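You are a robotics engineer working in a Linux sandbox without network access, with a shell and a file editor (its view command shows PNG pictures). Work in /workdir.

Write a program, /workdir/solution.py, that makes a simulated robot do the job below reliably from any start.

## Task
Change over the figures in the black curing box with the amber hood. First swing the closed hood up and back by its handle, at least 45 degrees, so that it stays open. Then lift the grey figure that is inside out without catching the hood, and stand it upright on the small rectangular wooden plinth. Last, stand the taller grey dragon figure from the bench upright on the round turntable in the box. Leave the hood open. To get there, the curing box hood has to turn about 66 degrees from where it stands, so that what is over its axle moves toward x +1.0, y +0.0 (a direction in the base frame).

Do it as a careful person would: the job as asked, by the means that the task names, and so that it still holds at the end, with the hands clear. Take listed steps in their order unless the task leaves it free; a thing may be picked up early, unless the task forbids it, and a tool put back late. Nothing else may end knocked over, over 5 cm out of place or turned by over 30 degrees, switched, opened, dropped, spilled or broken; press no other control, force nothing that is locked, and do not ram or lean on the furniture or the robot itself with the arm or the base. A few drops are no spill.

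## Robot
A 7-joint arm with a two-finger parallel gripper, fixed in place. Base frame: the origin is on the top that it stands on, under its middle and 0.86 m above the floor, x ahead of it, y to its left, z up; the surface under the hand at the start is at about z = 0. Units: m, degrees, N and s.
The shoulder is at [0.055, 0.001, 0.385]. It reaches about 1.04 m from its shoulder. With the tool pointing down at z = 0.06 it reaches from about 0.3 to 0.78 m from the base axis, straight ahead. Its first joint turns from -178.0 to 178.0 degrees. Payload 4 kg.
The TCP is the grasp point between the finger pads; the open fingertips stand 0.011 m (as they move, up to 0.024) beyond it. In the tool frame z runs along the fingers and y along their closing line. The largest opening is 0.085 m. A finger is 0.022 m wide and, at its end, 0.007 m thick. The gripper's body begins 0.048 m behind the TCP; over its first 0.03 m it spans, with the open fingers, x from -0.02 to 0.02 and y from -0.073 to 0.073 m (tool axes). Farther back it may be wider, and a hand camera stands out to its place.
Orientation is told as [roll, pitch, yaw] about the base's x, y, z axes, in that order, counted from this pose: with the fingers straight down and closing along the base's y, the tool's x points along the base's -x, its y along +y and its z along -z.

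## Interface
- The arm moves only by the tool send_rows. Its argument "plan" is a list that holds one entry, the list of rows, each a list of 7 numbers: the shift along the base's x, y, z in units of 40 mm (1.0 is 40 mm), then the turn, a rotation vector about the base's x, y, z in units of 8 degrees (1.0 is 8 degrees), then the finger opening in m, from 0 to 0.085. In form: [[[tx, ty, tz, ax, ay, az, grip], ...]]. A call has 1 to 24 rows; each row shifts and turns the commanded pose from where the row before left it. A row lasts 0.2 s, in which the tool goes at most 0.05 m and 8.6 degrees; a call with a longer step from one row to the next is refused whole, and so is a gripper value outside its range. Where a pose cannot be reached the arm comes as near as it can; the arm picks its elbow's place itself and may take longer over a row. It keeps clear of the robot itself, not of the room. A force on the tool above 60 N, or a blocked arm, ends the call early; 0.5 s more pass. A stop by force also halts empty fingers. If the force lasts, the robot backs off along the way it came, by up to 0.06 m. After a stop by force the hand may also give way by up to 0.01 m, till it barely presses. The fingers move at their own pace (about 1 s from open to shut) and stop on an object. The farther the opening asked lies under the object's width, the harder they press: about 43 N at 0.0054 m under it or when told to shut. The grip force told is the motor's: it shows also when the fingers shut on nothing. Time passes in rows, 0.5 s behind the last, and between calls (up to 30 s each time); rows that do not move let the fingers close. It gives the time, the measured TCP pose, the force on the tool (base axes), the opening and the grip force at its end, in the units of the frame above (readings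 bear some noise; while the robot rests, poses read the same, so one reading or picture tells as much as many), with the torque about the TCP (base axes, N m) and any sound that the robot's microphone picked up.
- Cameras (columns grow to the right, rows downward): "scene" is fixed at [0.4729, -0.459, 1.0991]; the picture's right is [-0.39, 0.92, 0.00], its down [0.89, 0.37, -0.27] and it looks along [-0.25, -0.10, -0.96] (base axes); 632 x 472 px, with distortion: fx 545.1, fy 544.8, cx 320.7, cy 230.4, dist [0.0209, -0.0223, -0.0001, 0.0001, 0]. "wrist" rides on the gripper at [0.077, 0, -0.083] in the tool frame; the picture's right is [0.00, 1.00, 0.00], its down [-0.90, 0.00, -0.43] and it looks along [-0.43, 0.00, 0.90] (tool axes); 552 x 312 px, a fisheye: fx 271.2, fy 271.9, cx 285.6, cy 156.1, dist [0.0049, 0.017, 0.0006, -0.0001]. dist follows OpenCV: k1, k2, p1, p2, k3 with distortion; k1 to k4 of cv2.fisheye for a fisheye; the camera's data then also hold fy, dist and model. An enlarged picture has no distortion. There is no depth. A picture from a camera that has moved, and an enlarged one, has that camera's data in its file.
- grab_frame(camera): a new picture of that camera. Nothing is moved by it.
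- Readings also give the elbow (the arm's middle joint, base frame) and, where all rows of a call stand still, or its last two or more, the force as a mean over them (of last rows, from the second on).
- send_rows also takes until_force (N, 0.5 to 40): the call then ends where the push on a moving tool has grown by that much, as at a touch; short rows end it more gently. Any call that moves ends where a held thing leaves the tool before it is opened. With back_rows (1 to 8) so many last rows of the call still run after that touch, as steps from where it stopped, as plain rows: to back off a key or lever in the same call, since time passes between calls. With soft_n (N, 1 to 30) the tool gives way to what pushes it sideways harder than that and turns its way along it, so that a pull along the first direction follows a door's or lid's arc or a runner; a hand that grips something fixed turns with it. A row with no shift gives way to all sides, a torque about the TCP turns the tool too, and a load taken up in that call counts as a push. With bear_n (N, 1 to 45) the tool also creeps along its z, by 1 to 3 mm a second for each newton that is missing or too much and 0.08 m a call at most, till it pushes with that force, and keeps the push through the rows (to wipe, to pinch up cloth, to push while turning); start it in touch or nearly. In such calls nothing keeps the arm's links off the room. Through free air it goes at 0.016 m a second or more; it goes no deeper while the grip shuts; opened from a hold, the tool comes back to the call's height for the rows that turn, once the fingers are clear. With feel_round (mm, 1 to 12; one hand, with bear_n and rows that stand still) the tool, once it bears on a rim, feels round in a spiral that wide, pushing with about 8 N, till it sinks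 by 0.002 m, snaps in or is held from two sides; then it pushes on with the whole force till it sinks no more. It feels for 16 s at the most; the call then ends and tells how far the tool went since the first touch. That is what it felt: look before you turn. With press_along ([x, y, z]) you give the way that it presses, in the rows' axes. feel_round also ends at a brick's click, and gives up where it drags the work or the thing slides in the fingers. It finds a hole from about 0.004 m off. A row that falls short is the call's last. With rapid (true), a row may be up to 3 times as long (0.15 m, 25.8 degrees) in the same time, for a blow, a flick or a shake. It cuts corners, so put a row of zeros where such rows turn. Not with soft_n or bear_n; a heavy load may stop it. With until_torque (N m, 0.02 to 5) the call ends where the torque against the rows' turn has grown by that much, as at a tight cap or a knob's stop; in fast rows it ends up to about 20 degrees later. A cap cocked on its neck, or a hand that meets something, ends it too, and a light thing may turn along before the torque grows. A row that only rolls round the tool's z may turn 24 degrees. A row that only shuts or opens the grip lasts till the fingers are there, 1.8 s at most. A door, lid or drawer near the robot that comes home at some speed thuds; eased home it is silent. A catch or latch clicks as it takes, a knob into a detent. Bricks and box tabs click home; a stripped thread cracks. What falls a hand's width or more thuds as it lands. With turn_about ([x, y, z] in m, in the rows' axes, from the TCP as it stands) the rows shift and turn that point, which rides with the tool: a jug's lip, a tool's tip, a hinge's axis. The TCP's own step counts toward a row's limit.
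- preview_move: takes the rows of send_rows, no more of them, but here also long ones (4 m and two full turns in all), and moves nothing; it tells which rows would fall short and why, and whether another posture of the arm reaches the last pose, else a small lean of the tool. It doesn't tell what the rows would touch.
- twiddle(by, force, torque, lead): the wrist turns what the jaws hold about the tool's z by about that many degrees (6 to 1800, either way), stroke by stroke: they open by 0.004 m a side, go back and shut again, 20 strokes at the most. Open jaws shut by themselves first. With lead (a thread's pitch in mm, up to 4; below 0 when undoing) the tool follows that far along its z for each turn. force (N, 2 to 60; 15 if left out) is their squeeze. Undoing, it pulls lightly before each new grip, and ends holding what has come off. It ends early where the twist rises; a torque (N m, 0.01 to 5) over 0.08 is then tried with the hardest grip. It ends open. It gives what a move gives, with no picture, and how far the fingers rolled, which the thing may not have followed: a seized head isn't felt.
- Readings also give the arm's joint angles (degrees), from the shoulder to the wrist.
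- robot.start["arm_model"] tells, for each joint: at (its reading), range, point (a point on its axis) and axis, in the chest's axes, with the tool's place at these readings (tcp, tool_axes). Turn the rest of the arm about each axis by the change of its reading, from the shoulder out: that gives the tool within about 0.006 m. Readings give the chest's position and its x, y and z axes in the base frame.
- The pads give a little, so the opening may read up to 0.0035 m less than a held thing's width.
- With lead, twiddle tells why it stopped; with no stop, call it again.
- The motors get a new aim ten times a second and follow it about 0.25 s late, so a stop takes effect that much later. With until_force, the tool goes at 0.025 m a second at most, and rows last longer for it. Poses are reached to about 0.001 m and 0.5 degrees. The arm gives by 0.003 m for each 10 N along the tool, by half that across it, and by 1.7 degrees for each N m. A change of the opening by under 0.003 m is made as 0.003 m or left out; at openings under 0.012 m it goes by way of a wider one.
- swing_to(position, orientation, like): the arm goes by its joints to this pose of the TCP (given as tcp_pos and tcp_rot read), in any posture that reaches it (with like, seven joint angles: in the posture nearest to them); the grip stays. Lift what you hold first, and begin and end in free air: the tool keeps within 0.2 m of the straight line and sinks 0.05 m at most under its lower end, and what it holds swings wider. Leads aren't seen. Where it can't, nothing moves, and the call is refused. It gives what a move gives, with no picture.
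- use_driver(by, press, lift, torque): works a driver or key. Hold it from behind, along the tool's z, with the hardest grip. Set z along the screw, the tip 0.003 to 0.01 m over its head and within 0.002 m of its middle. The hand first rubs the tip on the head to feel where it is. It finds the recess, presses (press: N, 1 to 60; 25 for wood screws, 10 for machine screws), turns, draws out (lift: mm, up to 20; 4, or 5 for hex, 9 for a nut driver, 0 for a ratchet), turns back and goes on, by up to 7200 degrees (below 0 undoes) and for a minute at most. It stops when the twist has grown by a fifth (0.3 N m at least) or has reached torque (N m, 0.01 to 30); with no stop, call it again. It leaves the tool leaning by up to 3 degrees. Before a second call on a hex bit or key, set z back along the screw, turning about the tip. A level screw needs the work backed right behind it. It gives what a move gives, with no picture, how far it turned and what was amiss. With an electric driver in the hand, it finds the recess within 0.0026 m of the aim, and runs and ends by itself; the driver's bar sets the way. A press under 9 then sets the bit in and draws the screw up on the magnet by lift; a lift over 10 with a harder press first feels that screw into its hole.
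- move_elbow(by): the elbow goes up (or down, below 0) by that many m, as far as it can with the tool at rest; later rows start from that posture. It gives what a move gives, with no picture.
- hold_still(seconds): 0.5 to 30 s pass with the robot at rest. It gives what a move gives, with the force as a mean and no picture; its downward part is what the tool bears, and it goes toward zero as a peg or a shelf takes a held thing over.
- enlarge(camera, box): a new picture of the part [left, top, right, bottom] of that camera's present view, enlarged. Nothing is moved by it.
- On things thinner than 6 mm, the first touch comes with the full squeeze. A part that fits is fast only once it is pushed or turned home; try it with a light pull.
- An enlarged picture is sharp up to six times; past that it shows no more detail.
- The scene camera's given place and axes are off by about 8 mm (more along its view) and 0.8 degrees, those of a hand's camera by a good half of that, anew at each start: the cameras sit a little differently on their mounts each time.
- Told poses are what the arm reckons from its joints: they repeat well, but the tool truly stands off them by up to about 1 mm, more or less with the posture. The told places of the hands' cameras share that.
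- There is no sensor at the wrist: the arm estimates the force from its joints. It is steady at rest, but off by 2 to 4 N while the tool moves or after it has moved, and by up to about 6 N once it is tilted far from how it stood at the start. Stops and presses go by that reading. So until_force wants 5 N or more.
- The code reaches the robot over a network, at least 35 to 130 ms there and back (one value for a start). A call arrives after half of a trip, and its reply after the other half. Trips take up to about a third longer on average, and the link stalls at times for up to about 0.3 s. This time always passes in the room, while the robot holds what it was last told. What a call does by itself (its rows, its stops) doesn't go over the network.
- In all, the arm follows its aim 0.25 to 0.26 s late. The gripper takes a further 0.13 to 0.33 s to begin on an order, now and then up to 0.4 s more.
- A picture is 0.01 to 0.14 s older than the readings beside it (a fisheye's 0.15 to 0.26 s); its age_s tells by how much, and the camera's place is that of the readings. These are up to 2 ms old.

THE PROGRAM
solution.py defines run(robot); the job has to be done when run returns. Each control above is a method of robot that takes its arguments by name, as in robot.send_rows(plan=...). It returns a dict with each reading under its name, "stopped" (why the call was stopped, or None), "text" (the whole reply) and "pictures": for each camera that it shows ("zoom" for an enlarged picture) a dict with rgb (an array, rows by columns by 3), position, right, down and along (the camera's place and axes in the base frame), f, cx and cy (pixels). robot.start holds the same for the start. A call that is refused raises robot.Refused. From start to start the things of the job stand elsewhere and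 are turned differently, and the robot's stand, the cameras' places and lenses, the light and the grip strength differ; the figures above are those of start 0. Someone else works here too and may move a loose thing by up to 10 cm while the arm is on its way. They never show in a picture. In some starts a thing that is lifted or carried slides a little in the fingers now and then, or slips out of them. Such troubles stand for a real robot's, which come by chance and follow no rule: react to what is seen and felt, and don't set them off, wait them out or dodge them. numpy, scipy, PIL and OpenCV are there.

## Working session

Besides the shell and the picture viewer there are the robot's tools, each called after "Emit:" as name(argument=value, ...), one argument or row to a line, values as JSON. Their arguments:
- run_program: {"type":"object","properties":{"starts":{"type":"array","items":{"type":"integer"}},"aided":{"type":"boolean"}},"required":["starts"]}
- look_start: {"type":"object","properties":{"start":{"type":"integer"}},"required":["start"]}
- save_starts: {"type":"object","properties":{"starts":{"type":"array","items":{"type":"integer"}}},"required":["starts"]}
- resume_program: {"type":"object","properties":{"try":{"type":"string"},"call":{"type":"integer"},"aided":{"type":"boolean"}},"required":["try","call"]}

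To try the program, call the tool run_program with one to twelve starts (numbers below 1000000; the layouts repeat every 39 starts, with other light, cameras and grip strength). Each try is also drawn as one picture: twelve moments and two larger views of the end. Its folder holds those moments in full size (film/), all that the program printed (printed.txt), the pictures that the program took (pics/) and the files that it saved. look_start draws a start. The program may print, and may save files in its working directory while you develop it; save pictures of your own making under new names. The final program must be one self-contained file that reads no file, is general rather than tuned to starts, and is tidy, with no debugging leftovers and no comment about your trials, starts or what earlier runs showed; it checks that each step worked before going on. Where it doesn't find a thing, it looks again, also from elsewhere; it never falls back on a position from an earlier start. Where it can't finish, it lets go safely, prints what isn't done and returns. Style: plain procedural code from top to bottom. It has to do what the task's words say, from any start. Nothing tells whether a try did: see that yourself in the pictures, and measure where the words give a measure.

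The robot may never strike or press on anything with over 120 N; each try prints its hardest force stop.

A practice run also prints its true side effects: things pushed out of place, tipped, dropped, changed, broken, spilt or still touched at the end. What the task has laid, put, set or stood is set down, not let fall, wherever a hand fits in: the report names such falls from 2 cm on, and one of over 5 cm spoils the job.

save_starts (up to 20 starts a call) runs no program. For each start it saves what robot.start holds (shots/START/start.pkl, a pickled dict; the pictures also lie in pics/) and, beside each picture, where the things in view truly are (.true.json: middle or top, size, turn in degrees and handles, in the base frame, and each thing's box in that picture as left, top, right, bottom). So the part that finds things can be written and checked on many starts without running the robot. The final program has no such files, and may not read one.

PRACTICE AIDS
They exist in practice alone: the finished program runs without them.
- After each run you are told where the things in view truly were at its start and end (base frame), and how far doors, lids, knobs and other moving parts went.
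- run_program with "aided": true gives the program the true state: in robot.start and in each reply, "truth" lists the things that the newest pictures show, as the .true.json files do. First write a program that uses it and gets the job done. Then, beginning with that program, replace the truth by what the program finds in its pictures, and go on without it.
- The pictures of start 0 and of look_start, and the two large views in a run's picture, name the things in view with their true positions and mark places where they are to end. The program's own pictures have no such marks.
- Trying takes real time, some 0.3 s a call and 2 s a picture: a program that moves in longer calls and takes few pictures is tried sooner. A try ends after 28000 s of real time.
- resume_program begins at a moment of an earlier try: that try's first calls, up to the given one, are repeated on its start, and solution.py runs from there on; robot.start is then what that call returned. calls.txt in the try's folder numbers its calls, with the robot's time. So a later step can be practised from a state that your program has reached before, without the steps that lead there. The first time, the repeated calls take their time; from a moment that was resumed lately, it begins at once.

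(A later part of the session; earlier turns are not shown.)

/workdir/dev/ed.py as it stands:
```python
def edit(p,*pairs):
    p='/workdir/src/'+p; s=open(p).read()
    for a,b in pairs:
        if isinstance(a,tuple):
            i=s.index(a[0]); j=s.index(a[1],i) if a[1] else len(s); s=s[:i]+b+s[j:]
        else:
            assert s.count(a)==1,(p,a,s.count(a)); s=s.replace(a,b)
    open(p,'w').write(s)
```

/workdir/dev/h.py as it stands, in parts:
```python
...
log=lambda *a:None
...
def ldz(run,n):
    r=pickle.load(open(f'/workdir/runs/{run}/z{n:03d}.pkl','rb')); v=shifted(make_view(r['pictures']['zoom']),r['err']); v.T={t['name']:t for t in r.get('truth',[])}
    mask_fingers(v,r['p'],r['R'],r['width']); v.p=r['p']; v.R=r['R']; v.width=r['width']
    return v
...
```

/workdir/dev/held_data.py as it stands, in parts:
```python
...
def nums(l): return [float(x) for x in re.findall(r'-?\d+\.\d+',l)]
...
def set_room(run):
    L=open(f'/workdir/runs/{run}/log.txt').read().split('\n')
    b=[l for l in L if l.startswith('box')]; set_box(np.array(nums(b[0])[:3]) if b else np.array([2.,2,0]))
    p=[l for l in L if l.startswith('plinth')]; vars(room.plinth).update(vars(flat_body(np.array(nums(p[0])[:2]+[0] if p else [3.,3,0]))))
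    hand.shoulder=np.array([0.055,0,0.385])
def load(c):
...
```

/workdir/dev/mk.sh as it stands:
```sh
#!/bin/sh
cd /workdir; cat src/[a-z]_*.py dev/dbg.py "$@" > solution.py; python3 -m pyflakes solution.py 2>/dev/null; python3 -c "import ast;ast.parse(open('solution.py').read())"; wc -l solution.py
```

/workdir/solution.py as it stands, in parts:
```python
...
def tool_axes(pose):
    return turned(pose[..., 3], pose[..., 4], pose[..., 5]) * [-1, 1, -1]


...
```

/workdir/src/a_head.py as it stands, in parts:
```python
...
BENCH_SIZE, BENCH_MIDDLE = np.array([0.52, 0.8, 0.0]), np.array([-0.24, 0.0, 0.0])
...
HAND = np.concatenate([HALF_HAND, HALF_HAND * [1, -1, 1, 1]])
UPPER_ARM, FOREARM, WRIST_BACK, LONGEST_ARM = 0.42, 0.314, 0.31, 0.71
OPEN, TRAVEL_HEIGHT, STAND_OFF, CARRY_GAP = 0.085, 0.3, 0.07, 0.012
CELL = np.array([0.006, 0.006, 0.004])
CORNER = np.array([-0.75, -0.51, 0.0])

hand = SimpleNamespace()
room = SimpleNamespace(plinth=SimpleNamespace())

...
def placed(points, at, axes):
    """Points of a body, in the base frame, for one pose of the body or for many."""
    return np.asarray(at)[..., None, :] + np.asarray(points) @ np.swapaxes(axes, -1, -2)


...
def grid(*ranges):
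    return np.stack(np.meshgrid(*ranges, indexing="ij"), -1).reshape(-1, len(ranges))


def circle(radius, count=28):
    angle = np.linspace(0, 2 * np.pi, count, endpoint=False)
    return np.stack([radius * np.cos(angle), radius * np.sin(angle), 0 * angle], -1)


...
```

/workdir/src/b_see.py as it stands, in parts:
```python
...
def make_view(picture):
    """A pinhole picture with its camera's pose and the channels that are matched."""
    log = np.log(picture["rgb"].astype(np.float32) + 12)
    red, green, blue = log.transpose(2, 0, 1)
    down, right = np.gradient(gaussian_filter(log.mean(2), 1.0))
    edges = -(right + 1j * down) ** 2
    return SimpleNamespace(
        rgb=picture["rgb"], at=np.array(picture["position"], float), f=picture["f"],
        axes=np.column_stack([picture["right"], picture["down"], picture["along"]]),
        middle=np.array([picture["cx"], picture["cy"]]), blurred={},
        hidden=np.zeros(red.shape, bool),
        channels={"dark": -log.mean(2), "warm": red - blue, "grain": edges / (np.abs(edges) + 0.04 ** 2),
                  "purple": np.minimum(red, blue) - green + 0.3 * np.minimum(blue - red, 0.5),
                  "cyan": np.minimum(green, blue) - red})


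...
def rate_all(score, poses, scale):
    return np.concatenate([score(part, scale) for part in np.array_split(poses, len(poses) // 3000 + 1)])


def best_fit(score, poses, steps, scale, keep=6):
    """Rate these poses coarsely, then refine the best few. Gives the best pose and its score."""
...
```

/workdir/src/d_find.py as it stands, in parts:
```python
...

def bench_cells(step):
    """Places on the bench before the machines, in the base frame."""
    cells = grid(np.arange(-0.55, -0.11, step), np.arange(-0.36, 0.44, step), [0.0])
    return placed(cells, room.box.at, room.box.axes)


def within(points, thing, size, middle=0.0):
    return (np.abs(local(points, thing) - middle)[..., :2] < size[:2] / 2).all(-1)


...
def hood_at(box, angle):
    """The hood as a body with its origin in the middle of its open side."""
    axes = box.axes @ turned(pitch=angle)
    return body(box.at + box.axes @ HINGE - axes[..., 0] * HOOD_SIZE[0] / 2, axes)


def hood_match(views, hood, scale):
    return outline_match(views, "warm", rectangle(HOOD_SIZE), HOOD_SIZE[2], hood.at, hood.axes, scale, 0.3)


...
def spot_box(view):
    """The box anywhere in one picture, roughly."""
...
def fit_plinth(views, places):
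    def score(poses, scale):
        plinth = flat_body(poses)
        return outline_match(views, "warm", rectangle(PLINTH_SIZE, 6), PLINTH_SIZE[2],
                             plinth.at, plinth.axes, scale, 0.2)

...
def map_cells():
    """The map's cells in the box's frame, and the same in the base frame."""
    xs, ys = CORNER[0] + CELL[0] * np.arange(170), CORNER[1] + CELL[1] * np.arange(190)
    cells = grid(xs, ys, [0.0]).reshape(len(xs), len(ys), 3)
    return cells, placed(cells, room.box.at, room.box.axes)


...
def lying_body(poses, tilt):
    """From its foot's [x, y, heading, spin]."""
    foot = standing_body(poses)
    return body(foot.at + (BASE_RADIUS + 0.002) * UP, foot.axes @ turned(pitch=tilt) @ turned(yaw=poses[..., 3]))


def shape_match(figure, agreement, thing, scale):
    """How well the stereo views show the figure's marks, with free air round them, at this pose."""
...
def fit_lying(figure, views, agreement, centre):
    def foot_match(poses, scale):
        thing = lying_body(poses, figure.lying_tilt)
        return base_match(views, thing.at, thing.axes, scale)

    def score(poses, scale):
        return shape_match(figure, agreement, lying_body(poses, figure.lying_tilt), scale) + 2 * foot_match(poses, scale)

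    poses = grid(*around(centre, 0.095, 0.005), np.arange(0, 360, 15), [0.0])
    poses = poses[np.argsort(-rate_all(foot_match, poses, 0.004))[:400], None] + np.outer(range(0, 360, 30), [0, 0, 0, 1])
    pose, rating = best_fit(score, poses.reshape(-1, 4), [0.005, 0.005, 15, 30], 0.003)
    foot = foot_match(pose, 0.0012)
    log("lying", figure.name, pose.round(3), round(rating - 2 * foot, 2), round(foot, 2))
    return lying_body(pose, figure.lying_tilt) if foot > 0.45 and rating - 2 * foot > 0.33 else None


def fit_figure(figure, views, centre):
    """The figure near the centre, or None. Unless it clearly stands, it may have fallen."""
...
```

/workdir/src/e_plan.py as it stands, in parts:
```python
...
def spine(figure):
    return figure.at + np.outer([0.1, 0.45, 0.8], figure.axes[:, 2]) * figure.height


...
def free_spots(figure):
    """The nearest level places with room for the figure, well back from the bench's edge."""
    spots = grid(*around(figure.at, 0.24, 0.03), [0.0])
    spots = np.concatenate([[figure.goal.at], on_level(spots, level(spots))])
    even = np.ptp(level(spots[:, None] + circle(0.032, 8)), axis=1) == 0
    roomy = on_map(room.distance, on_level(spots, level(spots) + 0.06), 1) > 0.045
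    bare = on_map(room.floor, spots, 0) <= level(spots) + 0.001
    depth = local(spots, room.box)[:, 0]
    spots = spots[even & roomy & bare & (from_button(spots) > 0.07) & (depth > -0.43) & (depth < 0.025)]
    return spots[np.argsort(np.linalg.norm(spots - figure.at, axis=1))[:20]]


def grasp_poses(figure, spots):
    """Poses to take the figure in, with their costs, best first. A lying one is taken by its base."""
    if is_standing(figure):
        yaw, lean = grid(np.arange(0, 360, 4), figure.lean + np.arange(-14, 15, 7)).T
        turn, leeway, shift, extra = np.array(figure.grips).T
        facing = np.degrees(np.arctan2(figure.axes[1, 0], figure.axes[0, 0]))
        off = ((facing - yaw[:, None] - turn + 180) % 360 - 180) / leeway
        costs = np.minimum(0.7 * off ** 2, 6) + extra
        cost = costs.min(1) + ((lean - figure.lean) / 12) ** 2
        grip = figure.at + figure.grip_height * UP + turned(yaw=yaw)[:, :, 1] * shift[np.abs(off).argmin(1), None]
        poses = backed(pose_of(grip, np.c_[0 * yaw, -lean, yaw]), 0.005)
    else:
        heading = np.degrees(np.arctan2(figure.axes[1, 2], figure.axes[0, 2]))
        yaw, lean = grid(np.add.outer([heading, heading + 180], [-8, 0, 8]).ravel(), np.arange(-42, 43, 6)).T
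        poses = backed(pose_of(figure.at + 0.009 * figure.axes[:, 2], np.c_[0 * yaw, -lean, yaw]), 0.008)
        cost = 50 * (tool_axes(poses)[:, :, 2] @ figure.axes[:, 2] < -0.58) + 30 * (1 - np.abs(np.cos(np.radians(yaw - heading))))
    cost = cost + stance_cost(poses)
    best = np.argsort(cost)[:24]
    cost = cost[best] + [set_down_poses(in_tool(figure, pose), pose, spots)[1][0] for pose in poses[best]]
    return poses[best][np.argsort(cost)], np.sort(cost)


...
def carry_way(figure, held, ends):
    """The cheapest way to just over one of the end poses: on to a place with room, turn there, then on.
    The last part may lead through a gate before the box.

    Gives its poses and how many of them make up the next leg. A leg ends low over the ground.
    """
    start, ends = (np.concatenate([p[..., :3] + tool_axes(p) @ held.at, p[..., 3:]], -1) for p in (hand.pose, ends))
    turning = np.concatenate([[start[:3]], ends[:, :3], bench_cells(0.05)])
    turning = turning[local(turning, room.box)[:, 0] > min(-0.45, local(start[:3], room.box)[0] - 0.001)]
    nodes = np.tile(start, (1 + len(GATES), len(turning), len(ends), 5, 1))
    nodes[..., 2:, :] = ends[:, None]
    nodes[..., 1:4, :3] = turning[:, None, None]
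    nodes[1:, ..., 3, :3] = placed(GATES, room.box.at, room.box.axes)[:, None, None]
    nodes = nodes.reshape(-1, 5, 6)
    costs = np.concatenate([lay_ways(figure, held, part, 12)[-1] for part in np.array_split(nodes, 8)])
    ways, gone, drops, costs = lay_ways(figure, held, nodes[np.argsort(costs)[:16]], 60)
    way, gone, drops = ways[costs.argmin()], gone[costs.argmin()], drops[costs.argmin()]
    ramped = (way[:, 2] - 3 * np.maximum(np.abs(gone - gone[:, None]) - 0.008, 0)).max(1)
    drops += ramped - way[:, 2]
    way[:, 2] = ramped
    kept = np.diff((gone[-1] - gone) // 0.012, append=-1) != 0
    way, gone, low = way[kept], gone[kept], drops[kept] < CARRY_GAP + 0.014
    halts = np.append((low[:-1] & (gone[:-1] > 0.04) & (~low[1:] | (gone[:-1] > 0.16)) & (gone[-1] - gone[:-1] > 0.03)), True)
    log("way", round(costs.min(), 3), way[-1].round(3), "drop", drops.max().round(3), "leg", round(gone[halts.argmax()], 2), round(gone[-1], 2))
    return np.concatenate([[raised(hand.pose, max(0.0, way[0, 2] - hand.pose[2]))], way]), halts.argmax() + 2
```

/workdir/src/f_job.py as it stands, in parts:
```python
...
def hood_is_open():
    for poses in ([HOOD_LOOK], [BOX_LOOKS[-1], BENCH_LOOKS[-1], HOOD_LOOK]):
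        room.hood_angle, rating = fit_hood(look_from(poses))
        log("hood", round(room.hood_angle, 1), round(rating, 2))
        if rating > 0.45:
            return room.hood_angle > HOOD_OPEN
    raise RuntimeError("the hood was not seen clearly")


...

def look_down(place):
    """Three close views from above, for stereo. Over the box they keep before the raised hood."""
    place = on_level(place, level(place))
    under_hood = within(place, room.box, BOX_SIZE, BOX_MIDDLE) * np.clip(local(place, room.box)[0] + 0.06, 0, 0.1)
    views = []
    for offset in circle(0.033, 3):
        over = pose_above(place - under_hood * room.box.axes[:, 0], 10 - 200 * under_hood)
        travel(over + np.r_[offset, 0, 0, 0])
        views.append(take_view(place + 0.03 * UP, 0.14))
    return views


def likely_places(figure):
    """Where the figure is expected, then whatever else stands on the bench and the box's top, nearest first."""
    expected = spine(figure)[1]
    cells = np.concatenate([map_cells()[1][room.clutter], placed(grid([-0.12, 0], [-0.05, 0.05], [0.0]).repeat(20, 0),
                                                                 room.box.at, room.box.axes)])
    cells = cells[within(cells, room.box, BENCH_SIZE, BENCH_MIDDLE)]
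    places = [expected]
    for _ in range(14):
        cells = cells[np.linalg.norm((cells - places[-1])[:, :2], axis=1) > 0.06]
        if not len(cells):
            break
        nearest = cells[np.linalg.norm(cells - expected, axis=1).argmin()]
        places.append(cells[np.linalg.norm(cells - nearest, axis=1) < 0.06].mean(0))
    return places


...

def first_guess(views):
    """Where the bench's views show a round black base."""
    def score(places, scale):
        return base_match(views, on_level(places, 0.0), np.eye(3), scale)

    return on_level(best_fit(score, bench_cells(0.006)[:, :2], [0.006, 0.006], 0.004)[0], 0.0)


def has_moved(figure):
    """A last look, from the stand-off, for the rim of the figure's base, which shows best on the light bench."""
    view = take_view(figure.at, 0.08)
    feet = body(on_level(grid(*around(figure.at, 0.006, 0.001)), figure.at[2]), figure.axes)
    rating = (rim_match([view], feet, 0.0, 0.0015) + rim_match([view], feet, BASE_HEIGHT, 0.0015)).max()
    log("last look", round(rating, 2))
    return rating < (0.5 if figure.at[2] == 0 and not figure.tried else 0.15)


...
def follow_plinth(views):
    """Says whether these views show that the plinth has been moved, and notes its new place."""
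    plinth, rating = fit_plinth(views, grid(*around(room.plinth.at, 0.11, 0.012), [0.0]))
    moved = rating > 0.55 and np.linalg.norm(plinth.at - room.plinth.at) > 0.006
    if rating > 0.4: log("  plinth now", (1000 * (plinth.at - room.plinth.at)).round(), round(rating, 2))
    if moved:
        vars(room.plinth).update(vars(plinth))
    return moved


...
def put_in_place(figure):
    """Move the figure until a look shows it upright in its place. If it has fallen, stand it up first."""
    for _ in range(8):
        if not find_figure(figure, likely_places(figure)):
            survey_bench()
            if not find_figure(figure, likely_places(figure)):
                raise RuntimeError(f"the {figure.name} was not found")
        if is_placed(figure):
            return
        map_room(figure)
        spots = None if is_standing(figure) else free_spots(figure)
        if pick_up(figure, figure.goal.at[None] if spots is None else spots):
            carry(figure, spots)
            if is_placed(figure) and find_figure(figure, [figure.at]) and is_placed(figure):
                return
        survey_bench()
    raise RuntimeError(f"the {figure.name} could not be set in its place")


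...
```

Emit:
save_starts(
  starts=[220,221,222,223,224,225,226,227,228,229,230,231,232,233,234,235,236,237,238,239],
)

```text
shots/220: start.pkl, pics/000_scene.true.json, pics/000_wrist.true.json
shots/221: start.pkl, pics/000_scene.true.json, pics/000_wrist.true.json
shots/222: start.pkl, pics/000_scene.true.json, pics/000_wrist.true.json
shots/223: start.pkl, pics/000_scene.true.json, pics/000_wrist.true.json
shots/224: start.pkl, pics/000_scene.true.json, pics/000_wrist.true.json
shots/225: start.pkl, pics/000_scene.true.json, pics/000_wrist.true.json
shots/226: start.pkl, pics/000_scene.true.json, pics/000_wrist.true.json
shots/227: start.pkl, pics/000_scene.true.json, pics/000_wrist.true.json
shots/228: start.pkl, pics/000_scene.true.json, pics/000_wrist.true.json
shots/229: start.pkl, pics/000_scene.true.json, pics/000_wrist.true.json
shots/230: start.pkl, pics/000_scene.true.json, pics/000_wrist.true.json
shots/231: start.pkl, pics/000_scene.true.json, pics/000_wrist.true.json
shots/232: start.pkl, pics/000_scene.true.json, pics/000_wrist.true.json
shots/233: start.pkl, pics/000_scene.true.json, pics/000_wrist.true.json
shots/234: start.pkl, pics/000_scene.true.json, pics/000_wrist.true.json
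shots/235: start.pkl, pics/000_scene.true.json, pics/000_wrist.true.json
shots/236: start.pkl, pics/000_scene.true.json, pics/000_wrist.true.json
shots/237: start.pkl, pics/000_scene.true.json, pics/000_wrist.true.json
shots/238: start.pkl, pics/000_scene.true.json, pics/000_wrist.true.json
shots/239: start.pkl, pics/000_scene.true.json, pics/000_wrist.true.json
```

```bash
cd /workdir; grep -h "^hood" runs/02[5-8]*/log.txt | awk '$2>40{print $3}' | sort -n | tr '\n' ' '; echo; cd dev; cat > t35.py <<'E'
from h import *
import json
out=[];P=[]
for s in range(200,240):
    st=pickle.load(open(f'/workdir/shots/{s}/start.pkl','rb')); p=st['pictures']['scene']
    T=json.load(open(f'/workdir/shots/{s}/pics/000_scene.true.json')); T=T if isinstance(T,list) else T.get('things',T)
    h=[t for t in T if t['name']=='curing box hood']
    f=spot_box(make_view(p))
    out.append(f"{s}:"+('none' if f is None else '%d,%d,%d r%.2f'%(*(1000*(f[0][:2]-[0.465,h[0]['centre'][1] if h else -0.665])),f[0][2],f[1]))+('' if h else ' nohood'))
    P.append(np.r_[st['tcp_pos'],st['tcp_rot'],st['chest position']])
print(' | '.join(out)); P=np.array(P); print(P.min(0),P.max(0))
E
python3 t35.py
```

```text
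0.49 0.51 0.55 0.57 0.57 0.58 0.58 0.59 0.59 0.59 0.6 0.6 0.61 0.61 0.61 0.62 0.62 0.63 0.63 0.63 0.63 0.63 0.64 0.64 0.64 0.64 0.64 0.65 0.65 0.65 0.65 0.65 0.65 0.65 0.66 0.66 0.66 0.66 0.66 0.67 0.67 0.67 0.67 0.67 0.67 0.67 0.67 0.67 0.67 0.67 0.67 0.68 0.68 0.68 0.68 0.68 0.69 0.69 0.69 0.69 0.69 0.69 0.7 0.71 
200:10,5,0 r0.92 | 201:-2,1,0 r0.94 | 202:1,8,0 r0.91 | 203:-10,0,0 r0.94 | 204:-3,6,0 r0.96 | 205:21,5,1 r0.95 | 206:5,8,1 r0.93 | 207:-12,-8,0 r0.81 | 208:6,-15,0 r0.93 | 209:-15,-12,0 r0.93 | 210:-2,-15,-1 r0.91 | 211:-13,-7,0 r0.91 | 212:-7,-9,0 r0.92 | 213:9,-6,0 r0.96 | 214:-2,-3,0 r0.95 | 215:-11,3,0 r0.94 | 216:0,10,1 r0.93 | 217:-2,0,0 r0.94 | 218:7,7,0 r0.88 | 219:6,-9,-1 r0.94 | 220:14,-1,1 r0.94 | 221:11,-3,0 r0.88 | 222:4,-8,0 r0.93 | 223:0,0,0 r0.93 | 224:-5,7,0 r0.94 | 225:9,-4,0 r0.95 | 226:-1,5,-1 r0.91 | 227:1,-9,0 r0.93 | 228:17,-8,0 r0.91 | 229:-3,-1,0 r0.93 | 230:5,-4,0 r0.89 | 231:11,-15,0 r0.94 | 232:-9,13,0 r0.94 | 233:13,-4,0 r0.94 | 234:-13,6,0 r0.95 | 235:1,-11,0 r0.91 | 236:-1,-2,0 r0.89 | 237:4,0,0 r0.87 | 238:0,-2,0 r0.91 | 239:-7,0,0 r0.96
[-9.930e-02 -4.588e-01  4.016e-01 -2.000e-01 -1.000e-01 -3.000e-01
 -2.000e-04 -2.000e-04  3.846e-01] [ 4.359e-01 -1.459e-01  5.035e-01  2.000e-01  3.000e-01  1.000e-01
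  1.000e-04  2.000e-04  3.851e-01]
```

```bash
cd /workdir/dev; cat > t36.py <<'E'
from h import *
import re,os
from held_data import set_room,nums
R=[]
for run in sorted(os.listdir('/workdir/runs')):
    if run<'025' or not os.path.exists(f'/workdir/runs/{run}/log.txt'): continue
    L=open(f'/workdir/runs/{run}/log.txt').read().split('\n'); set_room(run)
    for i,l in enumerate(L):
        if l.startswith('hood'):
            n=int(L[i-1].split()[0][1:]); v=ldz(run,n); a,r=nums(l)[:2]; A=np.arange(0.,86); S=hood_match([v],hood_at(room.box,A),0.0012)
            R.append((a>40,r,S[np.abs(A-a)>10].max(),A[np.abs(A-a)>10][S[np.abs(A-a)>10].argmax()]))
            if r<0.53: print(run,n,R[-1])
R=np.array(R)
for k in (0,1): r=R[R[:,0]==k]; print(k,'true min',r[:,1].min(),'false max',r[:,2].max().round(2),'min gap',(r[:,1]-r[:,2]).min().round(2))
E
python3 t36.py
```

```text
026_start45 9 (True, 0.51, np.float64(0.29077252409932647), np.float64(84.0))
026_start45 51 (True, 0.49, np.float64(0.2574424156055446), np.float64(85.0))
0 true min 0.66 false max 0.41 min gap 0.29
1 true min 0.49 false max 0.52 min gap 0.1
```

```bash
cd /workdir; cat > /tmp/e.py <<'E'
import sys; sys.path.insert(0,'/workdir/dev')
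from ed import edit
edit('a_head.py',
 ('''UPPER_ARM, FOREARM, WRIST_BACK, LONGEST_ARM = 0.42, 0.314, 0.31, 0.71
OPEN, TRAVEL_HEIGHT, STAND_OFF, CARRY_GAP = 0.085, 0.3, 0.07, 0.012
CELL =''','''UPPER_ARM, FOREARM, WRIST_BACK, LONGEST_ARM, REACH = 0.42, 0.314, 0.31, 0.71, 0.98
OPEN, TRAVEL_HEIGHT, STAND_OFF, CARRY_GAP = 0.085, 0.3, 0.07, 0.012

# The map of the bench: the size of its cells, and its corner in the box's frame.
CELL ='''),
 ('''
hand = SimpleNamespace()''','''
# What is known of the hand and of the room; filled in as the job goes on.
hand = SimpleNamespace()'''))
edit('d_find.py',
 ('''def bench_cells(step):
    """Places on the bench before the machines, in the base frame."""
    cells = grid(np.arange(-0.55, -0.11, step), np.arange(-0.36, 0.44, step), [0.0])
    return placed(cells, room.box.at, room.box.axes)
''','''def near_enough(points):
    return np.linalg.norm((points - hand.shoulder)[:, :2], axis=1) < REACH


def bench_cells(step):
    """Places on the bench before the machines, in the base frame."""
    cells = grid(np.arange(-0.55, -0.11, step), np.arange(-0.36, 0.44, step), [0.0])
    cells = placed(cells, room.box.at, room.box.axes)
    return cells[near_enough(cells)]
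'''),
 ('''    def score(poses, scale):
        return shape_match(figure, agreement, lying_body(poses, figure.lying_tilt), scale) + 2 * foot_match(poses, scale)
''','''    def score(poses, scale):
        thing = lying_body(poses, figure.lying_tilt)
        return shape_match(figure, agreement, thing, scale) + 2 * foot_match(poses, scale)
'''))
edit('e_plan.py',
 ('''    """The nearest level places with room for the figure, well back from the bench's edge."""''',
  '''    """The nearest level places with room for the figure, well back from the bench's edge, or else its goal."""'''),
 ('''    return spots[np.argsort(np.linalg.norm(spots - figure.at, axis=1))[:20]]''',
  '''    spots = spots[np.argsort(np.linalg.norm(spots - figure.at, axis=1))[:20]]
    return spots if len(spots) else figure.goal.at[None]'''),
 ('''        cost = 50 * (tool_axes(poses)[:, :, 2] @ figure.axes[:, 2] < -0.58) + 30 * (1 - np.abs(np.cos(np.radians(yaw - heading))))''',
  '''        over_its_body = tool_axes(poses)[:, :, 2] @ figure.axes[:, 2] < -0.58
        cost = 50 * over_its_body + 30 * (1 - np.abs(np.cos(np.radians(yaw - heading))))'''),
 ('''    halts = np.append((low[:-1] & (gone[:-1] > 0.04) & (~low[1:] | (gone[:-1] > 0.16)) & (gone[-1] - gone[:-1] > 0.03)), True)
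''','''    halts = low & (gone > 0.04) & (~np.roll(low, -1) | (gone > 0.16)) & (gone[-1] - gone > 0.03)
    halts[-1] = True
'''))
edit('f_job.py',
 ('''        if rating > 0.45:
            return room.hood_angle''','''        if rating > 0.4:
            return room.hood_angle'''),
 ('''def look_down(place):''','''def look_down(place, flip):'''),
 ('''    for offset in circle(0.033, 3):''','''    for offset in circle(-0.033 if flip else 0.033, 3):'''),
 (('''    expected = spine(figure)[1]''','''def first_guess'''),'''    box_top = placed(grid([-0.12, 0], [-0.05, 0.05], [0.0]), room.box.at, room.box.axes)
    cells = np.concatenate([map_cells()[1][room.clutter], box_top.repeat(20, 0)])
    cells = cells[within(cells, room.box, BENCH_SIZE, BENCH_MIDDLE) & near_enough(cells)]
    places = [spine(figure)[1]]
    while len(cells) and len(places) < 15:
        nearest = cells[np.linalg.norm(cells - places[0], axis=1).argmin()]
        places.append(cells[np.linalg.norm(cells - nearest, axis=1) < 0.06].mean(0))
        cells = cells[np.linalg.norm(cells - places[-1], axis=1) > 0.06]
    return places


def find_figure(figure, places, flip=False):
    """Look at these places in turn until the figure is seen, with flip from other sides. Says whether it was."""
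    for place in places:
        views = look_down(place, flip)
        follow_plinth(views)
        found = fit_figure(figure, views, place)
        if found and np.linalg.norm((found.at - place)[:2]) > 0.055:
            found = fit_figure(figure, look_down(found.at, flip), found.at)
        if found:
            vars(figure).update(vars(found))
            return True
    return False


'''),
 ('''            if not find_figure(figure, likely_places(figure)):
                raise''','''            if not find_figure(figure, likely_places(figure), flip=True):
                raise'''),
 ('''(0.5 if figure.at[2] == 0 and''','''(0.5 if figure.at[2] < 0.01 and'''),
 ('''moved = rating > 0.55 and''','''moved = rating > 0.5 and'''))
E
python3 /tmp/e.py; cat > dev/final.sh <<'E'
#!/bin/sh
# clean build: src without the log lines
cd /workdir; cat src/[a-z]_*.py | grep -v '^ *log(\|^ *if .*: log(' > solution.py; python3 -m pyflakes solution.py; awk 'length>120{print "long",NR,length}' solution.py; grep -n "log(" solution.py; wc -l solution.py
E
chmod +x dev/final.sh; dev/final.sh; python3 -m pycodestyle --max-line-length=120 solution.py 2>&1 | head
```

```text
long 623 122
136:    log = np.log(picture["rgb"].astype(np.float32) + 12)
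1204 solution.py
python3.13: No module named pycodestyle
python3.13: No module named pyflakes
```

```bash
cd /workdir; sed -n 623p solution.py; cat > /tmp/e.py <<'E'
import sys; sys.path.insert(0,'/workdir/dev')
from ed import edit
edit('b_see.py',
 ('''    log = np.log(picture''','''    light = np.log(picture'''),('''log.transpose''','''light.transpose'''),('''gaussian_filter(log.mean(2)''','''gaussian_filter(light.mean(2)'''),('''-log.mean(2)''','''-light.mean(2)'''))
edit('d_find.py',
 ('''    poses = poses[np.argsort(-rate_all(foot_match, poses, 0.004))[:400], None] + np.outer(range(0, 360, 30), [0, 0, 0, 1])
    pose, rating = best_fit(score, poses.reshape(-1, 4), [0.005, 0.005, 15, 30], 0.003)''',
  '''    poses = poses[np.argsort(-rate_all(foot_match, poses, 0.004))[:400]]
    poses = np.concatenate([poses + [0, 0, 0, spin] for spin in range(0, 360, 30)])
    pose, rating = best_fit(score, poses, [0.005, 0.005, 15, 30], 0.003)'''))
E
python3 /tmp/e.py; sed -i 's/python3 -m pyflakes solution.py;/python3 dev\/lint.py;/' dev/final.sh; cat > dev/lint.py <<'E'
import ast,builtins,collections
t=ast.parse(open('/workdir/solution.py').read())
use=collections.Counter(n.id for n in ast.walk(t) if isinstance(n,ast.Name) and isinstance(n.ctx,ast.Load))
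top=[]
for n in t.body:
    if isinstance(n,ast.FunctionDef): top.append(n.name)
    elif isinstance(n,(ast.Import,ast.ImportFrom)): top+=[a.asname or a.name for a in n.names]
    elif isinstance(n,ast.Assign): top+=[x.id for x in ast.walk(n) if isinstance(x,ast.Name) and isinstance(x.ctx,ast.Store)]
print('unused',[x for x in top if not use[x]])
for f in t.body:
    if isinstance(f,ast.FunctionDef):
        st={x.id for x in ast.walk(f) if isinstance(x,ast.Name) and isinstance(x.ctx,ast.Store)}|{a.arg for x in ast.walk(f) if isinstance(x,ast.arguments) for a in x.args+x.kwonlyargs+[y for y in (x.vararg,x.kwarg) if y]}|{x.name for x in ast.walk(f) if isinstance(x,(ast.FunctionDef,ast.ExceptHandler)) and x is not f and x.name}
        ld={x.id for x in ast.walk(f) if isinstance(x,ast.Name) and isinstance(x.ctx,ast.Load)}
        if st-ld-{'_'}: print(f.name,'unused',st-ld-{'_'})
        if ld-st-set(top)-set(dir(builtins)): print(f.name,'undefined',ld-st-set(top)-set(dir(builtins)))
        if st&set(top): print(f.name,'shadows',st&set(top))
E
dev/final.sh; cd dev; (python3 t25.py 0 2>&1 | cut -c1-250 | tail -5)
```

```text
    poses = poses[np.argsort(-rate_all(foot_match, poses, 0.004))[:400], None] + np.outer(range(0, 360, 30), [0, 0, 0, 1])
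unused ['run']
136:    light = np.log(picture["rgb"].astype(np.float32) + 12)
1205 solution.py
22 d 86 L(np.float32(0.14), np.float64(0.38)) S(array([ 0.211, -0.584, 69.75 , 59.1  ]), np.float64(0.57), np.float64(0.61)) err [-9.00000e+00 -2.70000e+01  2.93534e+05] 2.4
34 r 27 L(np.float32(0.37), np.float64(0.75)) S(array([  0.119,  -0.593,  12.45 , 102.   ]), np.float64(0.61), np.float64(0.54)) err [-2.00000e+00  8.00000e+00  3.47546e+05] 2.4
34 d 45 L(np.float32(0.13), np.float64(0.42)) S(array([  0.244,  -0.428, 240.   ,  25.5  ]), np.float64(0.66), np.float64(0.69)) err [2.90000e+01 4.50000e+01 1.50736e+05] 2.4
false [(np.float32(0.49), np.float64(0.61)), (np.float32(0.44), np.float64(0.55)), (np.float32(0.28), np.float64(0.46)), (np.float32(0.34), np.float64(0.44)), (np.float32(0.28), np.float64(0.71)), (np.float32(0.35), np.float64(0.45)), (np.float32(0.2
standing d L(np.float64(0.43), np.float64(0.25)) S(array([ 1.83e-01, -4.78e-01,  3.18e+02]), np.float32(0.76), np.float64(1.35)) | rT L(np.float32(0.76), np.float64(1.13)) S(array([  0.513,  -0.701,  73.95 , 309.9  ]), np.float64(0.59), np.float64(0.
```

```bash
cd /workdir; rm -f runs/0{0,1}*/z*.pkl 2>/dev/null; dev/mk.sh
```

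```text
1255 solution.py
```

Emit:
run_program(
  starts=[321,322,323,325,328,334,345,346],
)

```text
start 321: the program ran to its end; ended at 247 s after 178 calls; force stops 0; side effects: none; picture: runs/031_start321/film.png
truly, at the start (base frame, m): curing box hood middle [0.464, -0.69, 0.125], turned to -0.0 degrees (shut 0.0, open 85.0); statue plinth middle [-0.001, -0.521, 0.013], turned 175.0 degrees; raw dragon casting middle [0.251, -0.591, 0.053], turned 154.0 degrees; water jug middle [0.145, -0.38, 0.073], turned -90.0 degrees
truly, at the end (base frame, m): curing box hood middle [0.604, -0.69, 0.158], turned to 71.5 degrees (shut 0.0, open 85.0); raw robot casting middle [-0.002, -0.518, 0.061], turned -12.0 degrees; statue plinth middle [-0.001, -0.521, 0.013], turned 175.0 degrees; raw dragon casting middle [0.477, -0.69, 0.101], turned 131.0 degrees; curing box turntable top top [0.465, -0.69, 0.048], turned -107.0 degrees; water jug middle [0.145, -0.38, 0.073], turned -90.0 degrees; curing box start button middle [0.32, -0.62, 0.043], slid to -0.0 (shut 0.0, open 0.002); ultrasonic bath start button middle [0.392, -0.415, 0.103], slid to -0.0 (shut 0.0, open 0.002); ultrasonic bath time knob middle [0.39, -0.36, 0.109], turned to 0.0 degrees (shut 0.0, open 60.0); bright paint pot middle [0.244, -0.82, 0.023], turned 0.0 degrees; cleaning tank middle [0.52, -0.42, 0.118], turned 0.0 degrees; curing box turntable middle [0.465, -0.69, 0.045], turned to 17.3 degrees (shut 0.0, open 360.0); sponge middle [0.024, -0.82, 0.016]
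truly, parts that move: curing box hood turns from 0 (shut) to 85 (open) degrees: -0 at the start, -0 to 73.4 on the way, 71.5 at the end; ultrasonic bath start button slides from 0 (shut) to 2 (open) mm: -0 at the start, -0 to -0 on the way, -0 at the end; ultrasonic bath time knob turns from 0 (shut) to 60 (open) degrees: 0 at the start, 0 to 0 on the way, 0 at the end; curing box start button slides from 0 (shut) to 2 (open) mm: -0 at the start, -0 to -0 on the way, -0 at the end; paint mixer shake button slides from 0 (shut) to 2 (open) mm: -0 at the start, -0 to -0 on the way, -0 at the end; badge press lever turns from 0 (shut) to 35 (open) degrees: -0 at the start, -0 to -0 on the way, -0 at the end; paint mixer spinning cup turns from 0 (shut) to 360 (open) degrees: 0 at the start, 0 to 0 on the way, 0 at the end; badge press ram slides from 0 (shut) to 87 (open) mm: -0 at the start, -0 to -0 on the way, -0 at the end

start 322: the program ran to its end; ended at 265 s after 192 calls; force stops 0; side effects: none; picture: runs/031_start322/film.png
truly, at the start (base frame, m): curing box hood middle [0.464, -0.64, 0.125], turned to -0.0 degrees (shut 0.0, open 85.0); statue plinth middle [0.022, -0.612, 0.013], turned -43.0 degrees; raw dragon casting middle [0.203, -0.623, 0.053], turned -107.0 degrees; water jug middle [0.145, -0.33, 0.073], turned -90.0 degrees
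truly, at the end (base frame, m): curing box hood middle [0.604, -0.64, 0.158], turned to 71.6 degrees (shut 0.0, open 85.0); raw robot casting middle [0.023, -0.612, 0.061], turned 83.0 degrees; statue plinth middle [0.022, -0.612, 0.013], turned -43.0 degrees; raw dragon casting middle [0.467, -0.64, 0.101], turned 7.0 degrees; curing box turntable top top [0.465, -0.64, 0.048], turned -91.0 degrees; water jug middle [0.145, -0.33, 0.073], turned -90.0 degrees; curing box start button middle [0.32, -0.57, 0.043], slid to -0.0 (shut 0.0, open 0.002); ultrasonic bath start button middle [0.392, -0.365, 0.103], slid to -0.0 (shut 0.0, open 0.002); bright paint pot middle [0.251, -0.77, 0.023], turned 0.0 degrees; cleaning tank middle [0.52, -0.37, 0.118], turned 0.0 degrees; curing box turntable middle [0.465, -0.64, 0.045], turned to 1.3 degrees (shut 0.0, open 360.0); sponge middle [0.031, -0.77, 0.016]
truly, parts that move: curing box hood turns from 0 (shut) to 85 (open) degrees: -0 at the start, -0 to 73.7 on the way, 71.6 at the end; ultrasonic bath start button slides from 0 (shut) to 2 (open) mm: -0 at the start, -0 to -0 on the way, -0 at the end; ultrasonic bath time knob turns from 0 (shut) to 60 (open) degrees: 0 at the start, 0 to 0 on the way, 0 at the end; curing box start button slides from 0 (shut) to 2 (open) mm: -0 at the start, -0 to -0 on the way, -0 at the end; paint mixer shake button slides from 0 (shut) to 2 (open) mm: -0 at the start, -0 to -0 on the way, -0 at the end; badge press lever turns from 0 (shut) to 35 (open) degrees: -0 at the start, -0 to -0 on the way, -0 at the end; paint mixer spinning cup turns from 0 (shut) to 360 (open) degrees: 0 at the start, 0 to 0 on the way, 0 at the end; badge press ram slides from 0 (shut) to 87 (open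) mm: -0 at the start, -0 to -0 on the way, -0 at the end

start 323: the program ran to its end; ended at 221 s after 173 calls; force stops 0; side effects: none; picture: runs/031_start323/film.png
truly, at the start (base frame, m): curing box hood middle [0.464, -0.64, 0.125], turned to -0.0 degrees (shut 0.0, open 85.0); statue plinth middle [0.095, -0.563, 0.013], turned 86.0 degrees; raw dragon casting middle [0.101, -0.705, 0.053], turned 96.0 degrees
truly, at the end (base frame, m): curing box hood middle [0.606, -0.64, 0.157], turned to 72.5 degrees (shut 0.0, open 85.0); raw robot casting middle [0.096, -0.565, 0.061], turned -7.0 degrees; statue plinth middle [0.095, -0.563, 0.013], turned 86.0 degrees; raw dragon casting middle [0.469, -0.636, 0.101], turned 103.0 degrees; curing box turntable top top [0.465, -0.64, 0.048], turned -85.0 degrees; water jug middle [0.145, -0.33, 0.073], turned -90.0 degrees; curing box start button middle [0.32, -0.57, 0.043], slid to -0.0 (shut 0.0, open 0.002); ultrasonic bath start button middle [0.392, -0.365, 0.103], slid to -0.0 (shut 0.0, open 0.002); ultrasonic bath time knob middle [0.39, -0.31, 0.109], turned to 0.0 degrees (shut 0.0, open 60.0); cleaning tank middle [0.52, -0.37, 0.118], turned 0.0 degrees; curing box turntable middle [0.465, -0.64, 0.045], turned to -4.6 degrees (shut 0.0, open 360.0)
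truly, parts that move: curing box hood turns from 0 (shut) to 85 (open) degrees: -0 at the start, -0 to 74.4 on the way, 72.5 at the end; ultrasonic bath start button slides from 0 (shut) to 2 (open) mm: -0 at the start, -0 to -0 on the way, -0 at the end; ultrasonic bath time knob turns from 0 (shut) to 60 (open) degrees: 0 at the start, 0 to 0 on the way, 0 at the end; curing box start button slides from 0 (shut) to 2 (open) mm: -0 at the start, -0 to -0 on the way, -0 at the end; pickup winder wire spool turns from 0 (shut) to 360 (open) degrees: 0 at the start, 0 to 0 on the way, 0 at the end; paint mixer shake button slides from 0 (shut) to 2 (open) mm: -0 at the start, -0 to -0 on the way, -0 at the end; paint mixer spinning cup turns from 0 (shut) to 360 (open) degrees: 0 at the start, 0 to 0 on the way, 0 at the end; badge press lever turns from 0 (shut) to 35 (open) degrees: -0 at the start, -0 to -0 on the way, -0 at the end

start 325: the program ran to its end; ended at 249 s after 179 calls; force stops 0; side effects: none; picture: runs/031_start325/film.png
truly, at the start (base frame, m): curing box hood middle [0.464, -0.64, 0.125], turned to -0.0 degrees (shut 0.0, open 85.0); statue plinth middle [0.1, -0.795, 0.013], turned -122.0 degrees; raw dragon casting middle [0.039, -0.508, 0.053], turned -153.0 degrees; ultrasonic bath time knob middle [0.39, -0.31, 0.109], turned to 0.0 degrees (shut 0.0, open 60.0); ultrasonic bath start button middle [0.392, -0.365, 0.103], slid to -0.0 (shut 0.0, open 0.002); cleaning tank middle [0.52, -0.37, 0.118], turned 0.0 degrees; resin casting manual middle [0.533, -0.014, 0.455], turned -90.0 degrees; drum tuning manual middle [0.537, 0.022, 0.455], turned -90.0 degrees; water jug middle [0.145, -0.33, 0.073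], turned -90.0 degrees; curing box start button middle [0.32, -0.57, 0.043], slid to -0.0 (shut 0.0, open 0.002); pickup winder zero button middle [0.325, -0.078, 0.063], slid to -0.0 (shut 0.0, open 0.002)
truly, at the end (base frame, m): curing box hood middle [0.604, -0.64, 0.158], turned to 71.4 degrees (shut 0.0, open 85.0); raw robot casting middle [0.1, -0.794, 0.061], turned -39.0 degrees; statue plinth middle [0.1, -0.795, 0.013], turned -122.0 degrees; raw dragon casting middle [0.464, -0.64, 0.101], turned -153.0 degrees; curing box turntable top top [0.465, -0.64, 0.048], turned -91.0 degrees; water jug middle [0.145, -0.33, 0.073], turned -90.0 degrees; curing box start button middle [0.32, -0.57, 0.043], slid to -0.0 (shut 0.0, open 0.002); ultrasonic bath start button middle [0.392, -0.365, 0.103], slid to -0.0 (shut 0.0, open 0.002); ultrasonic bath time knob middle [0.39, -0.31, 0.109], turned to 0.0 degrees (shut 0.0, open 60.0); bright paint pot middle [0.199, -0.77, 0.023], turned 0.0 degrees; cleaning tank middle [0.52, -0.37, 0.118], turned 0.0 degrees; curing box turntable middle [0.465, -0.64, 0.045], turned to 1.0 degrees (shut 0.0, open 360.0)
truly, parts that move: curing box hood turns from 0 (shut) to 85 (open) degrees: -0 at the start, -0 to 73.2 on the way, 71.4 at the end; ultrasonic bath time knob turns from 0 (shut) to 60 (open) degrees: 0 at the start, 0 to 0 on the way, 0 at the end; ultrasonic bath start button slides from 0 (shut) to 2 (open) mm: -0 at the start, -0 to -0 on the way, -0 at the end; curing box start button slides from 0 (shut) to 2 (open) mm: -0 at the start, -0 to -0 on the way, -0 at the end; pickup winder zero button slides from 0 (shut) to 2 (open) mm: -0 at the start, -0 to -0 on the way, -0 at the end; paint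 mixer shake button slides from 0 (shut) to 2 (open) mm: -0 at the start, -0 to -0 on the way, -0 at the end; badge press lever turns from 0 (shut) to 35 (open) degrees: -0 at the start, -0 to -0 on the way, -0 at the end; paint mixer spinning cup turns from 0 (shut) to 360 (open) degrees: 0 at the start, 0 to 0 on the way, 0 at the end

start 328: the program ran to its end; ended at 263 s after 188 calls; force stops 0; side effects: none; picture: runs/031_start328/film.png
truly, at the start (base frame, m): curing box hood middle [0.464, -0.69, 0.125], turned to -0.0 degrees (shut 0.0, open 85.0); statue plinth middle [0.008, -0.71, 0.013], turned 99.0 degrees; raw dragon casting middle [0.084, -0.529, 0.053], turned 159.0 degrees
truly, at the end (base frame, m): curing box hood middle [0.603, -0.69, 0.158], turned to 71.0 degrees (shut 0.0, open 85.0); raw robot casting middle [0.014, -0.722, 0.061], turned -33.0 degrees; statue plinth middle [0.008, -0.71, 0.013], turned 99.0 degrees; raw dragon casting middle [0.467, -0.691, 0.101], turned -3.0 degrees; curing box turntable top top [0.465, -0.69, 0.048], turned -68.0 degrees; water jug middle [0.145, -0.38, 0.073], turned -90.0 degrees; curing box start button middle [0.32, -0.62, 0.043], slid to -0.0 (shut 0.0, open 0.002); ultrasonic bath start button middle [0.392, -0.415, 0.103], slid to -0.0 (shut 0.0, open 0.002); ultrasonic bath time knob middle [0.39, -0.36, 0.109], turned to 0.0 degrees (shut 0.0, open 60.0); cleaning tank middle [0.52, -0.42, 0.118], turned 0.0 degrees; curing box turntable middle [0.465, -0.69, 0.045], turned to -21.9 degrees (shut 0.0, open 360.0)
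truly, parts that move: curing box hood turns from 0 (shut) to 85 (open) degrees: -0 at the start, -0 to 73.2 on the way, 71 at the end; ultrasonic bath start button slides from 0 (shut) to 2 (open) mm: -0 at the start, -0 to -0 on the way, -0 at the end; ultrasonic bath time knob turns from 0 (shut) to 60 (open) degrees: 0 at the start, 0 to 0 on the way, 0 at the end; curing box start button slides from 0 (shut) to 2 (open) mm: -0 at the start, -0 to -0 on the way, -0 at the end; pickup winder wire spool turns from 0 (shut) to 360 (open) degrees: 0 at the start, 0 to 0 on the way, 0 at the end; paint mixer shake button slides from 0 (shut) to 2 (open) mm: -0 at the start, -0 to -0 on the way, -0 at the end; paint mixer spinning cup turns from 0 (shut) to 360 (open) degrees: 0 at the start, 0 to 0 on the way, 0 at the end; badge press lever turns from 0 (shut) to 35 (open) degrees: -0 at the start, -0 to -0 on the way, -0 at the end

start 334: the program ran to its end; ended at 219 s after 165 calls; force stops 0; side effects: none; picture: runs/031_start334/film.png
truly, at the start (base frame, m): curing box hood middle [0.464, -0.69, 0.125], turned to -0.0 degrees (shut 0.0, open 85.0); statue plinth middle [0.183, -0.692, 0.013], turned 126.0 degrees; raw dragon casting middle [0.129, -0.564, 0.053], turned 1.0 degrees; resin casting manual middle [0.533, -0.064, 0.455], turned -90.0 degrees; ultrasonic bath time knob middle [0.39, -0.36, 0.109], turned to 0.0 degrees (shut 0.0, open 60.0); ultrasonic bath start button middle [0.392, -0.415, 0.103], slid to -0.0 (shut 0.0, open 0.002); drum tuning manual middle [0.537, -0.028, 0.455], turned -90.0 degrees; cleaning tank middle [0.52, -0.42, 0.118], turned 0.0 degrees; patch wiring manual middle [0.542, -0.01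, 0.455], turned -90.0 degrees; bright paint pot middle [0.652, -0.585, 0.583], turned -80.0 degrees; room acoustics manual middle [0.532, 0.008, 0.455], turned -90.0 degrees; mic placement manual middle [0.532, 0.026, 0.455], turned -90.0 degrees; tape deck manual middle [0.537, 0.062, 0.455], turned -90.0 degrees; pickup winder zero button middle [0.325, -0.128, 0.063], slid to -0.0 (shut 0.0, open 0.002); soldering station heat knob middle [0.433, 0.055, 0.245], turned to -0.0 degrees (shut 0.0, open 270.0)
truly, at the end (base frame, m): curing box hood middle [0.606, -0.69, 0.157], turned to 72.4 degrees (shut 0.0, open 85.0); raw robot casting middle [0.183, -0.691, 0.061], turned -16.0 degrees; statue plinth middle [0.183, -0.692, 0.013], turned 126.0 degrees; raw dragon casting middle [0.465, -0.692, 0.101], turned -11.0 degrees; curing box turntable top top [0.465, -0.69, 0.048], turned -103.0 degrees; water jug middle [0.145, -0.38, 0.073], turned -90.0 degrees; curing box start button middle [0.32, -0.62, 0.043], slid to -0.0 (shut 0.0, open 0.002); ultrasonic bath start button middle [0.392, -0.415, 0.103], slid to -0.0 (shut 0.0, open 0.002); ultrasonic bath time knob middle [0.39, -0.36, 0.109], turned to 0.0 degrees (shut 0.0, open 60.0); bright paint pot middle [0.241, -0.82, 0.023], turned 0.0 degrees; cleaning tank middle [0.52, -0.42, 0.118], turned 0.0 degrees; curing box turntable middle [0.465, -0.69, 0.045], turned to 12.9 degrees (shut 0.0, open 360.0); sponge middle [0.021, -0.82, 0.016]
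truly, parts that move: curing box hood turns from 0 (shut) to 85 (open) degrees: -0 at the start, -0 to 74.2 on the way, 72.4 at the end; ultrasonic bath time knob turns from 0 (shut) to 60 (open) degrees: 0 at the start, 0 to 0 on the way, 0 at the end; ultrasonic bath start button slides from 0 (shut) to 2 (open) mm: -0 at the start, -0 to -0 on the way, -0 at the end; pickup winder zero button slides from 0 (shut) to 2 (open) mm: -0 at the start, -0 to -0 on the way, -0 at the end; soldering station heat knob turns from 0 (shut) to 270 (open) degrees: -0 at the start, -0 to -0 on the way, -0 at the end; curing box start button slides from 0 (shut) to 2 (open) mm: -0 at the start, -0 to -0 on the way, -0 at the end; paint mixer shake button slides from 0 (shut) to 2 (open) mm: -0 at the start, -0 to -0 on the way, -0 at the end; paint mixer spinning cup turns from 0 (shut) to 360 (open) degrees: 0 at the start, 0 to 0 on the way, 0 at the end

start 345: the program ran to its end; ended at 263 s after 186 calls; force stops 0; side effects: none; picture: runs/031_start345/film.png
truly, at the start (base frame, m): curing box hood middle [0.464, -0.64, 0.125], turned to -0.0 degrees (shut 0.0, open 85.0); statue plinth middle [0.086, -0.567, 0.013], turned -89.0 degrees; raw dragon casting middle [0.192, -0.847, 0.053], turned 82.0 degrees; water jug middle [0.145, -0.33, 0.073], turned -90.0 degrees
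truly, at the end (base frame, m): curing box hood middle [0.606, -0.64, 0.157], turned to 72.4 degrees (shut 0.0, open 85.0); raw robot casting middle [0.086, -0.57, 0.061], turned -171.0 degrees; statue plinth middle [0.086, -0.567, 0.013], turned -89.0 degrees; raw dragon casting middle [0.464, -0.643, 0.101], turned 169.0 degrees; curing box turntable top top [0.465, -0.64, 0.048], turned -96.0 degrees; water jug middle [0.145, -0.33, 0.073], turned -90.0 degrees; curing box start button middle [0.32, -0.57, 0.043], slid to -0.0 (shut 0.0, open 0.002); ultrasonic bath start button middle [0.392, -0.365, 0.103], slid to -0.0 (shut 0.0, open 0.002); ultrasonic bath time knob middle [0.39, -0.31, 0.109], turned to 0.0 degrees (shut 0.0, open 60.0); cleaning tank middle [0.52, -0.37, 0.118], turned 0.0 degrees; curing box turntable middle [0.465, -0.64, 0.045], turned to 6.3 degrees (shut 0.0, open 360.0)
truly, parts that move: curing box hood turns from 0 (shut) to 85 (open) degrees: -0 at the start, -0 to 74 on the way, 72.4 at the end; ultrasonic bath start button slides from 0 (shut) to 2 (open) mm: -0 at the start, -0 to -0 on the way, -0 at the end; ultrasonic bath time knob turns from 0 (shut) to 60 (open) degrees: 0 at the start, 0 to 0 on the way, 0 at the end; curing box start button slides from 0 (shut) to 2 (open) mm: -0 at the start, -0 to -0 on the way, -0 at the end; pickup winder wire spool turns from 0 (shut) to 360 (open) degrees: 0 at the start, 0 to 0 on the way, 0 at the end; paint mixer shake button slides from 0 (shut) to 2 (open) mm: -0 at the start, -0 to -0 on the way, -0 at the end; paint mixer spinning cup turns from 0 (shut) to 360 (open) degrees: 0 at the start, 0 to 0 on the way, 0 at the end; badge press lever turns from 0 (shut) to 35 (open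) degrees: -0 at the start, -0 to -0 on the way, -0 at the end

start 346: the program ran to its end; ended at 388 s after 278 calls; force stops 0; side effects: none; picture: runs/031_start346/film.png
truly, at the start (base frame, m): curing box hood middle [0.464, -0.64, 0.125], turned to -0.0 degrees (shut 0.0, open 85.0); statue plinth middle [0.049, -0.572, 0.013], turned -174.0 degrees; raw dragon casting middle [0.13, -0.687, 0.053], turned -76.0 degrees; resin casting manual middle [0.533, -0.014, 0.455], turned -90.0 degrees; turntable manual middle [0.54, 0.004, 0.455], turned -90.0 degrees; drum tuning manual middle [0.537, 0.022, 0.455], turned -90.0 degrees; patch wiring manual middle [0.542, 0.04, 0.455], turned -90.0 degrees; room acoustics manual middle [0.532, 0.058, 0.455], turned -90.0 degrees; mic placement manual middle [0.532, 0.076, 0.455], turned -90.0 degrees; bright paint pot middle [0.652, -0.32, 0.583], turned -115.0 degrees; bright paint pot middle [0.652, -0.363, 0.583], turned -78.0 degrees; tape deck manual middle [0.537, 0.112, 0.455], turned -90.0 degrees; bright paint pot middle [0.652, -0.406, 0.583], turned -91.0 degrees; ultrasonic bath time knob middle [0.39, -0.31, 0.109], turned to 0.0 degrees (shut 0.0, open 60.0); soldering station heat knob middle [0.433, 0.105, 0.245], turned to -0.0 degrees (shut 0.0, open 270.0); bright paint pot middle [0.652, -0.449, 0.583], turned -104.0 degrees
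truly, at the end (base frame, m): curing box hood middle [0.606, -0.64, 0.157], turned to 72.7 degrees (shut 0.0, open 85.0); raw robot casting middle [0.048, -0.573, 0.061], turned 171.0 degrees; statue plinth middle [0.049, -0.572, 0.013], turned -174.0 degrees; raw dragon casting middle [0.466, -0.638, 0.101], turned 60.0 degrees; curing box turntable top top [0.465, -0.64, 0.048], turned -80.0 degrees; water jug middle [0.145, -0.33, 0.073], turned -90.0 degrees; curing box start button middle [0.32, -0.57, 0.043], slid to -0.0 (shut 0.0, open 0.002); ultrasonic bath start button middle [0.392, -0.365, 0.103], slid to -0.0 (shut 0.0, open 0.002); ultrasonic bath time knob middle [0.39, -0.31, 0.109], turned to 0.0 degrees (shut 0.0, open 60.0); bright paint pot middle [0.245, -0.77, 0.023], turned 0.0 degrees; cleaning tank middle [0.52, -0.37, 0.118], turned 0.0 degrees; curing box turntable middle [0.465, -0.64, 0.045], turned to -10.3 degrees (shut 0.0, open 360.0); sponge middle [0.025, -0.77, 0.016]
truly, parts that move: curing box hood turns from 0 (shut) to 85 (open) degrees: -0 at the start, -0 to 74.6 on the way, 72.7 at the end; ultrasonic bath time knob turns from 0 (shut) to 60 (open) degrees: 0 at the start, 0 to 0 on the way, 0 at the end; soldering station heat knob turns from 0 (shut) to 270 (open) degrees: -0 at the start, -0 to -0 on the way, -0 at the end; ultrasonic bath start button slides from 0 (shut) to 2 (open) mm: -0 at the start, -0 to -0 on the way, -0 at the end; curing box start button slides from 0 (shut) to 2 (open) mm: -0 at the start, -0 to -0 on the way, -0 at the end; paint mixer shake button slides from 0 (shut) to 2 (open) mm: -0 at the start, -0 to -0 on the way, -0 at the end; paint mixer spinning cup turns from 0 (shut) to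 360 (open) degrees: 0 at the start, 0 to 0 on the way, 0 at the end; badge press ram slides from 0 (shut) to 87 (open) mm: -0 at the start, -0 to -0 on the way, -0 at the end
```

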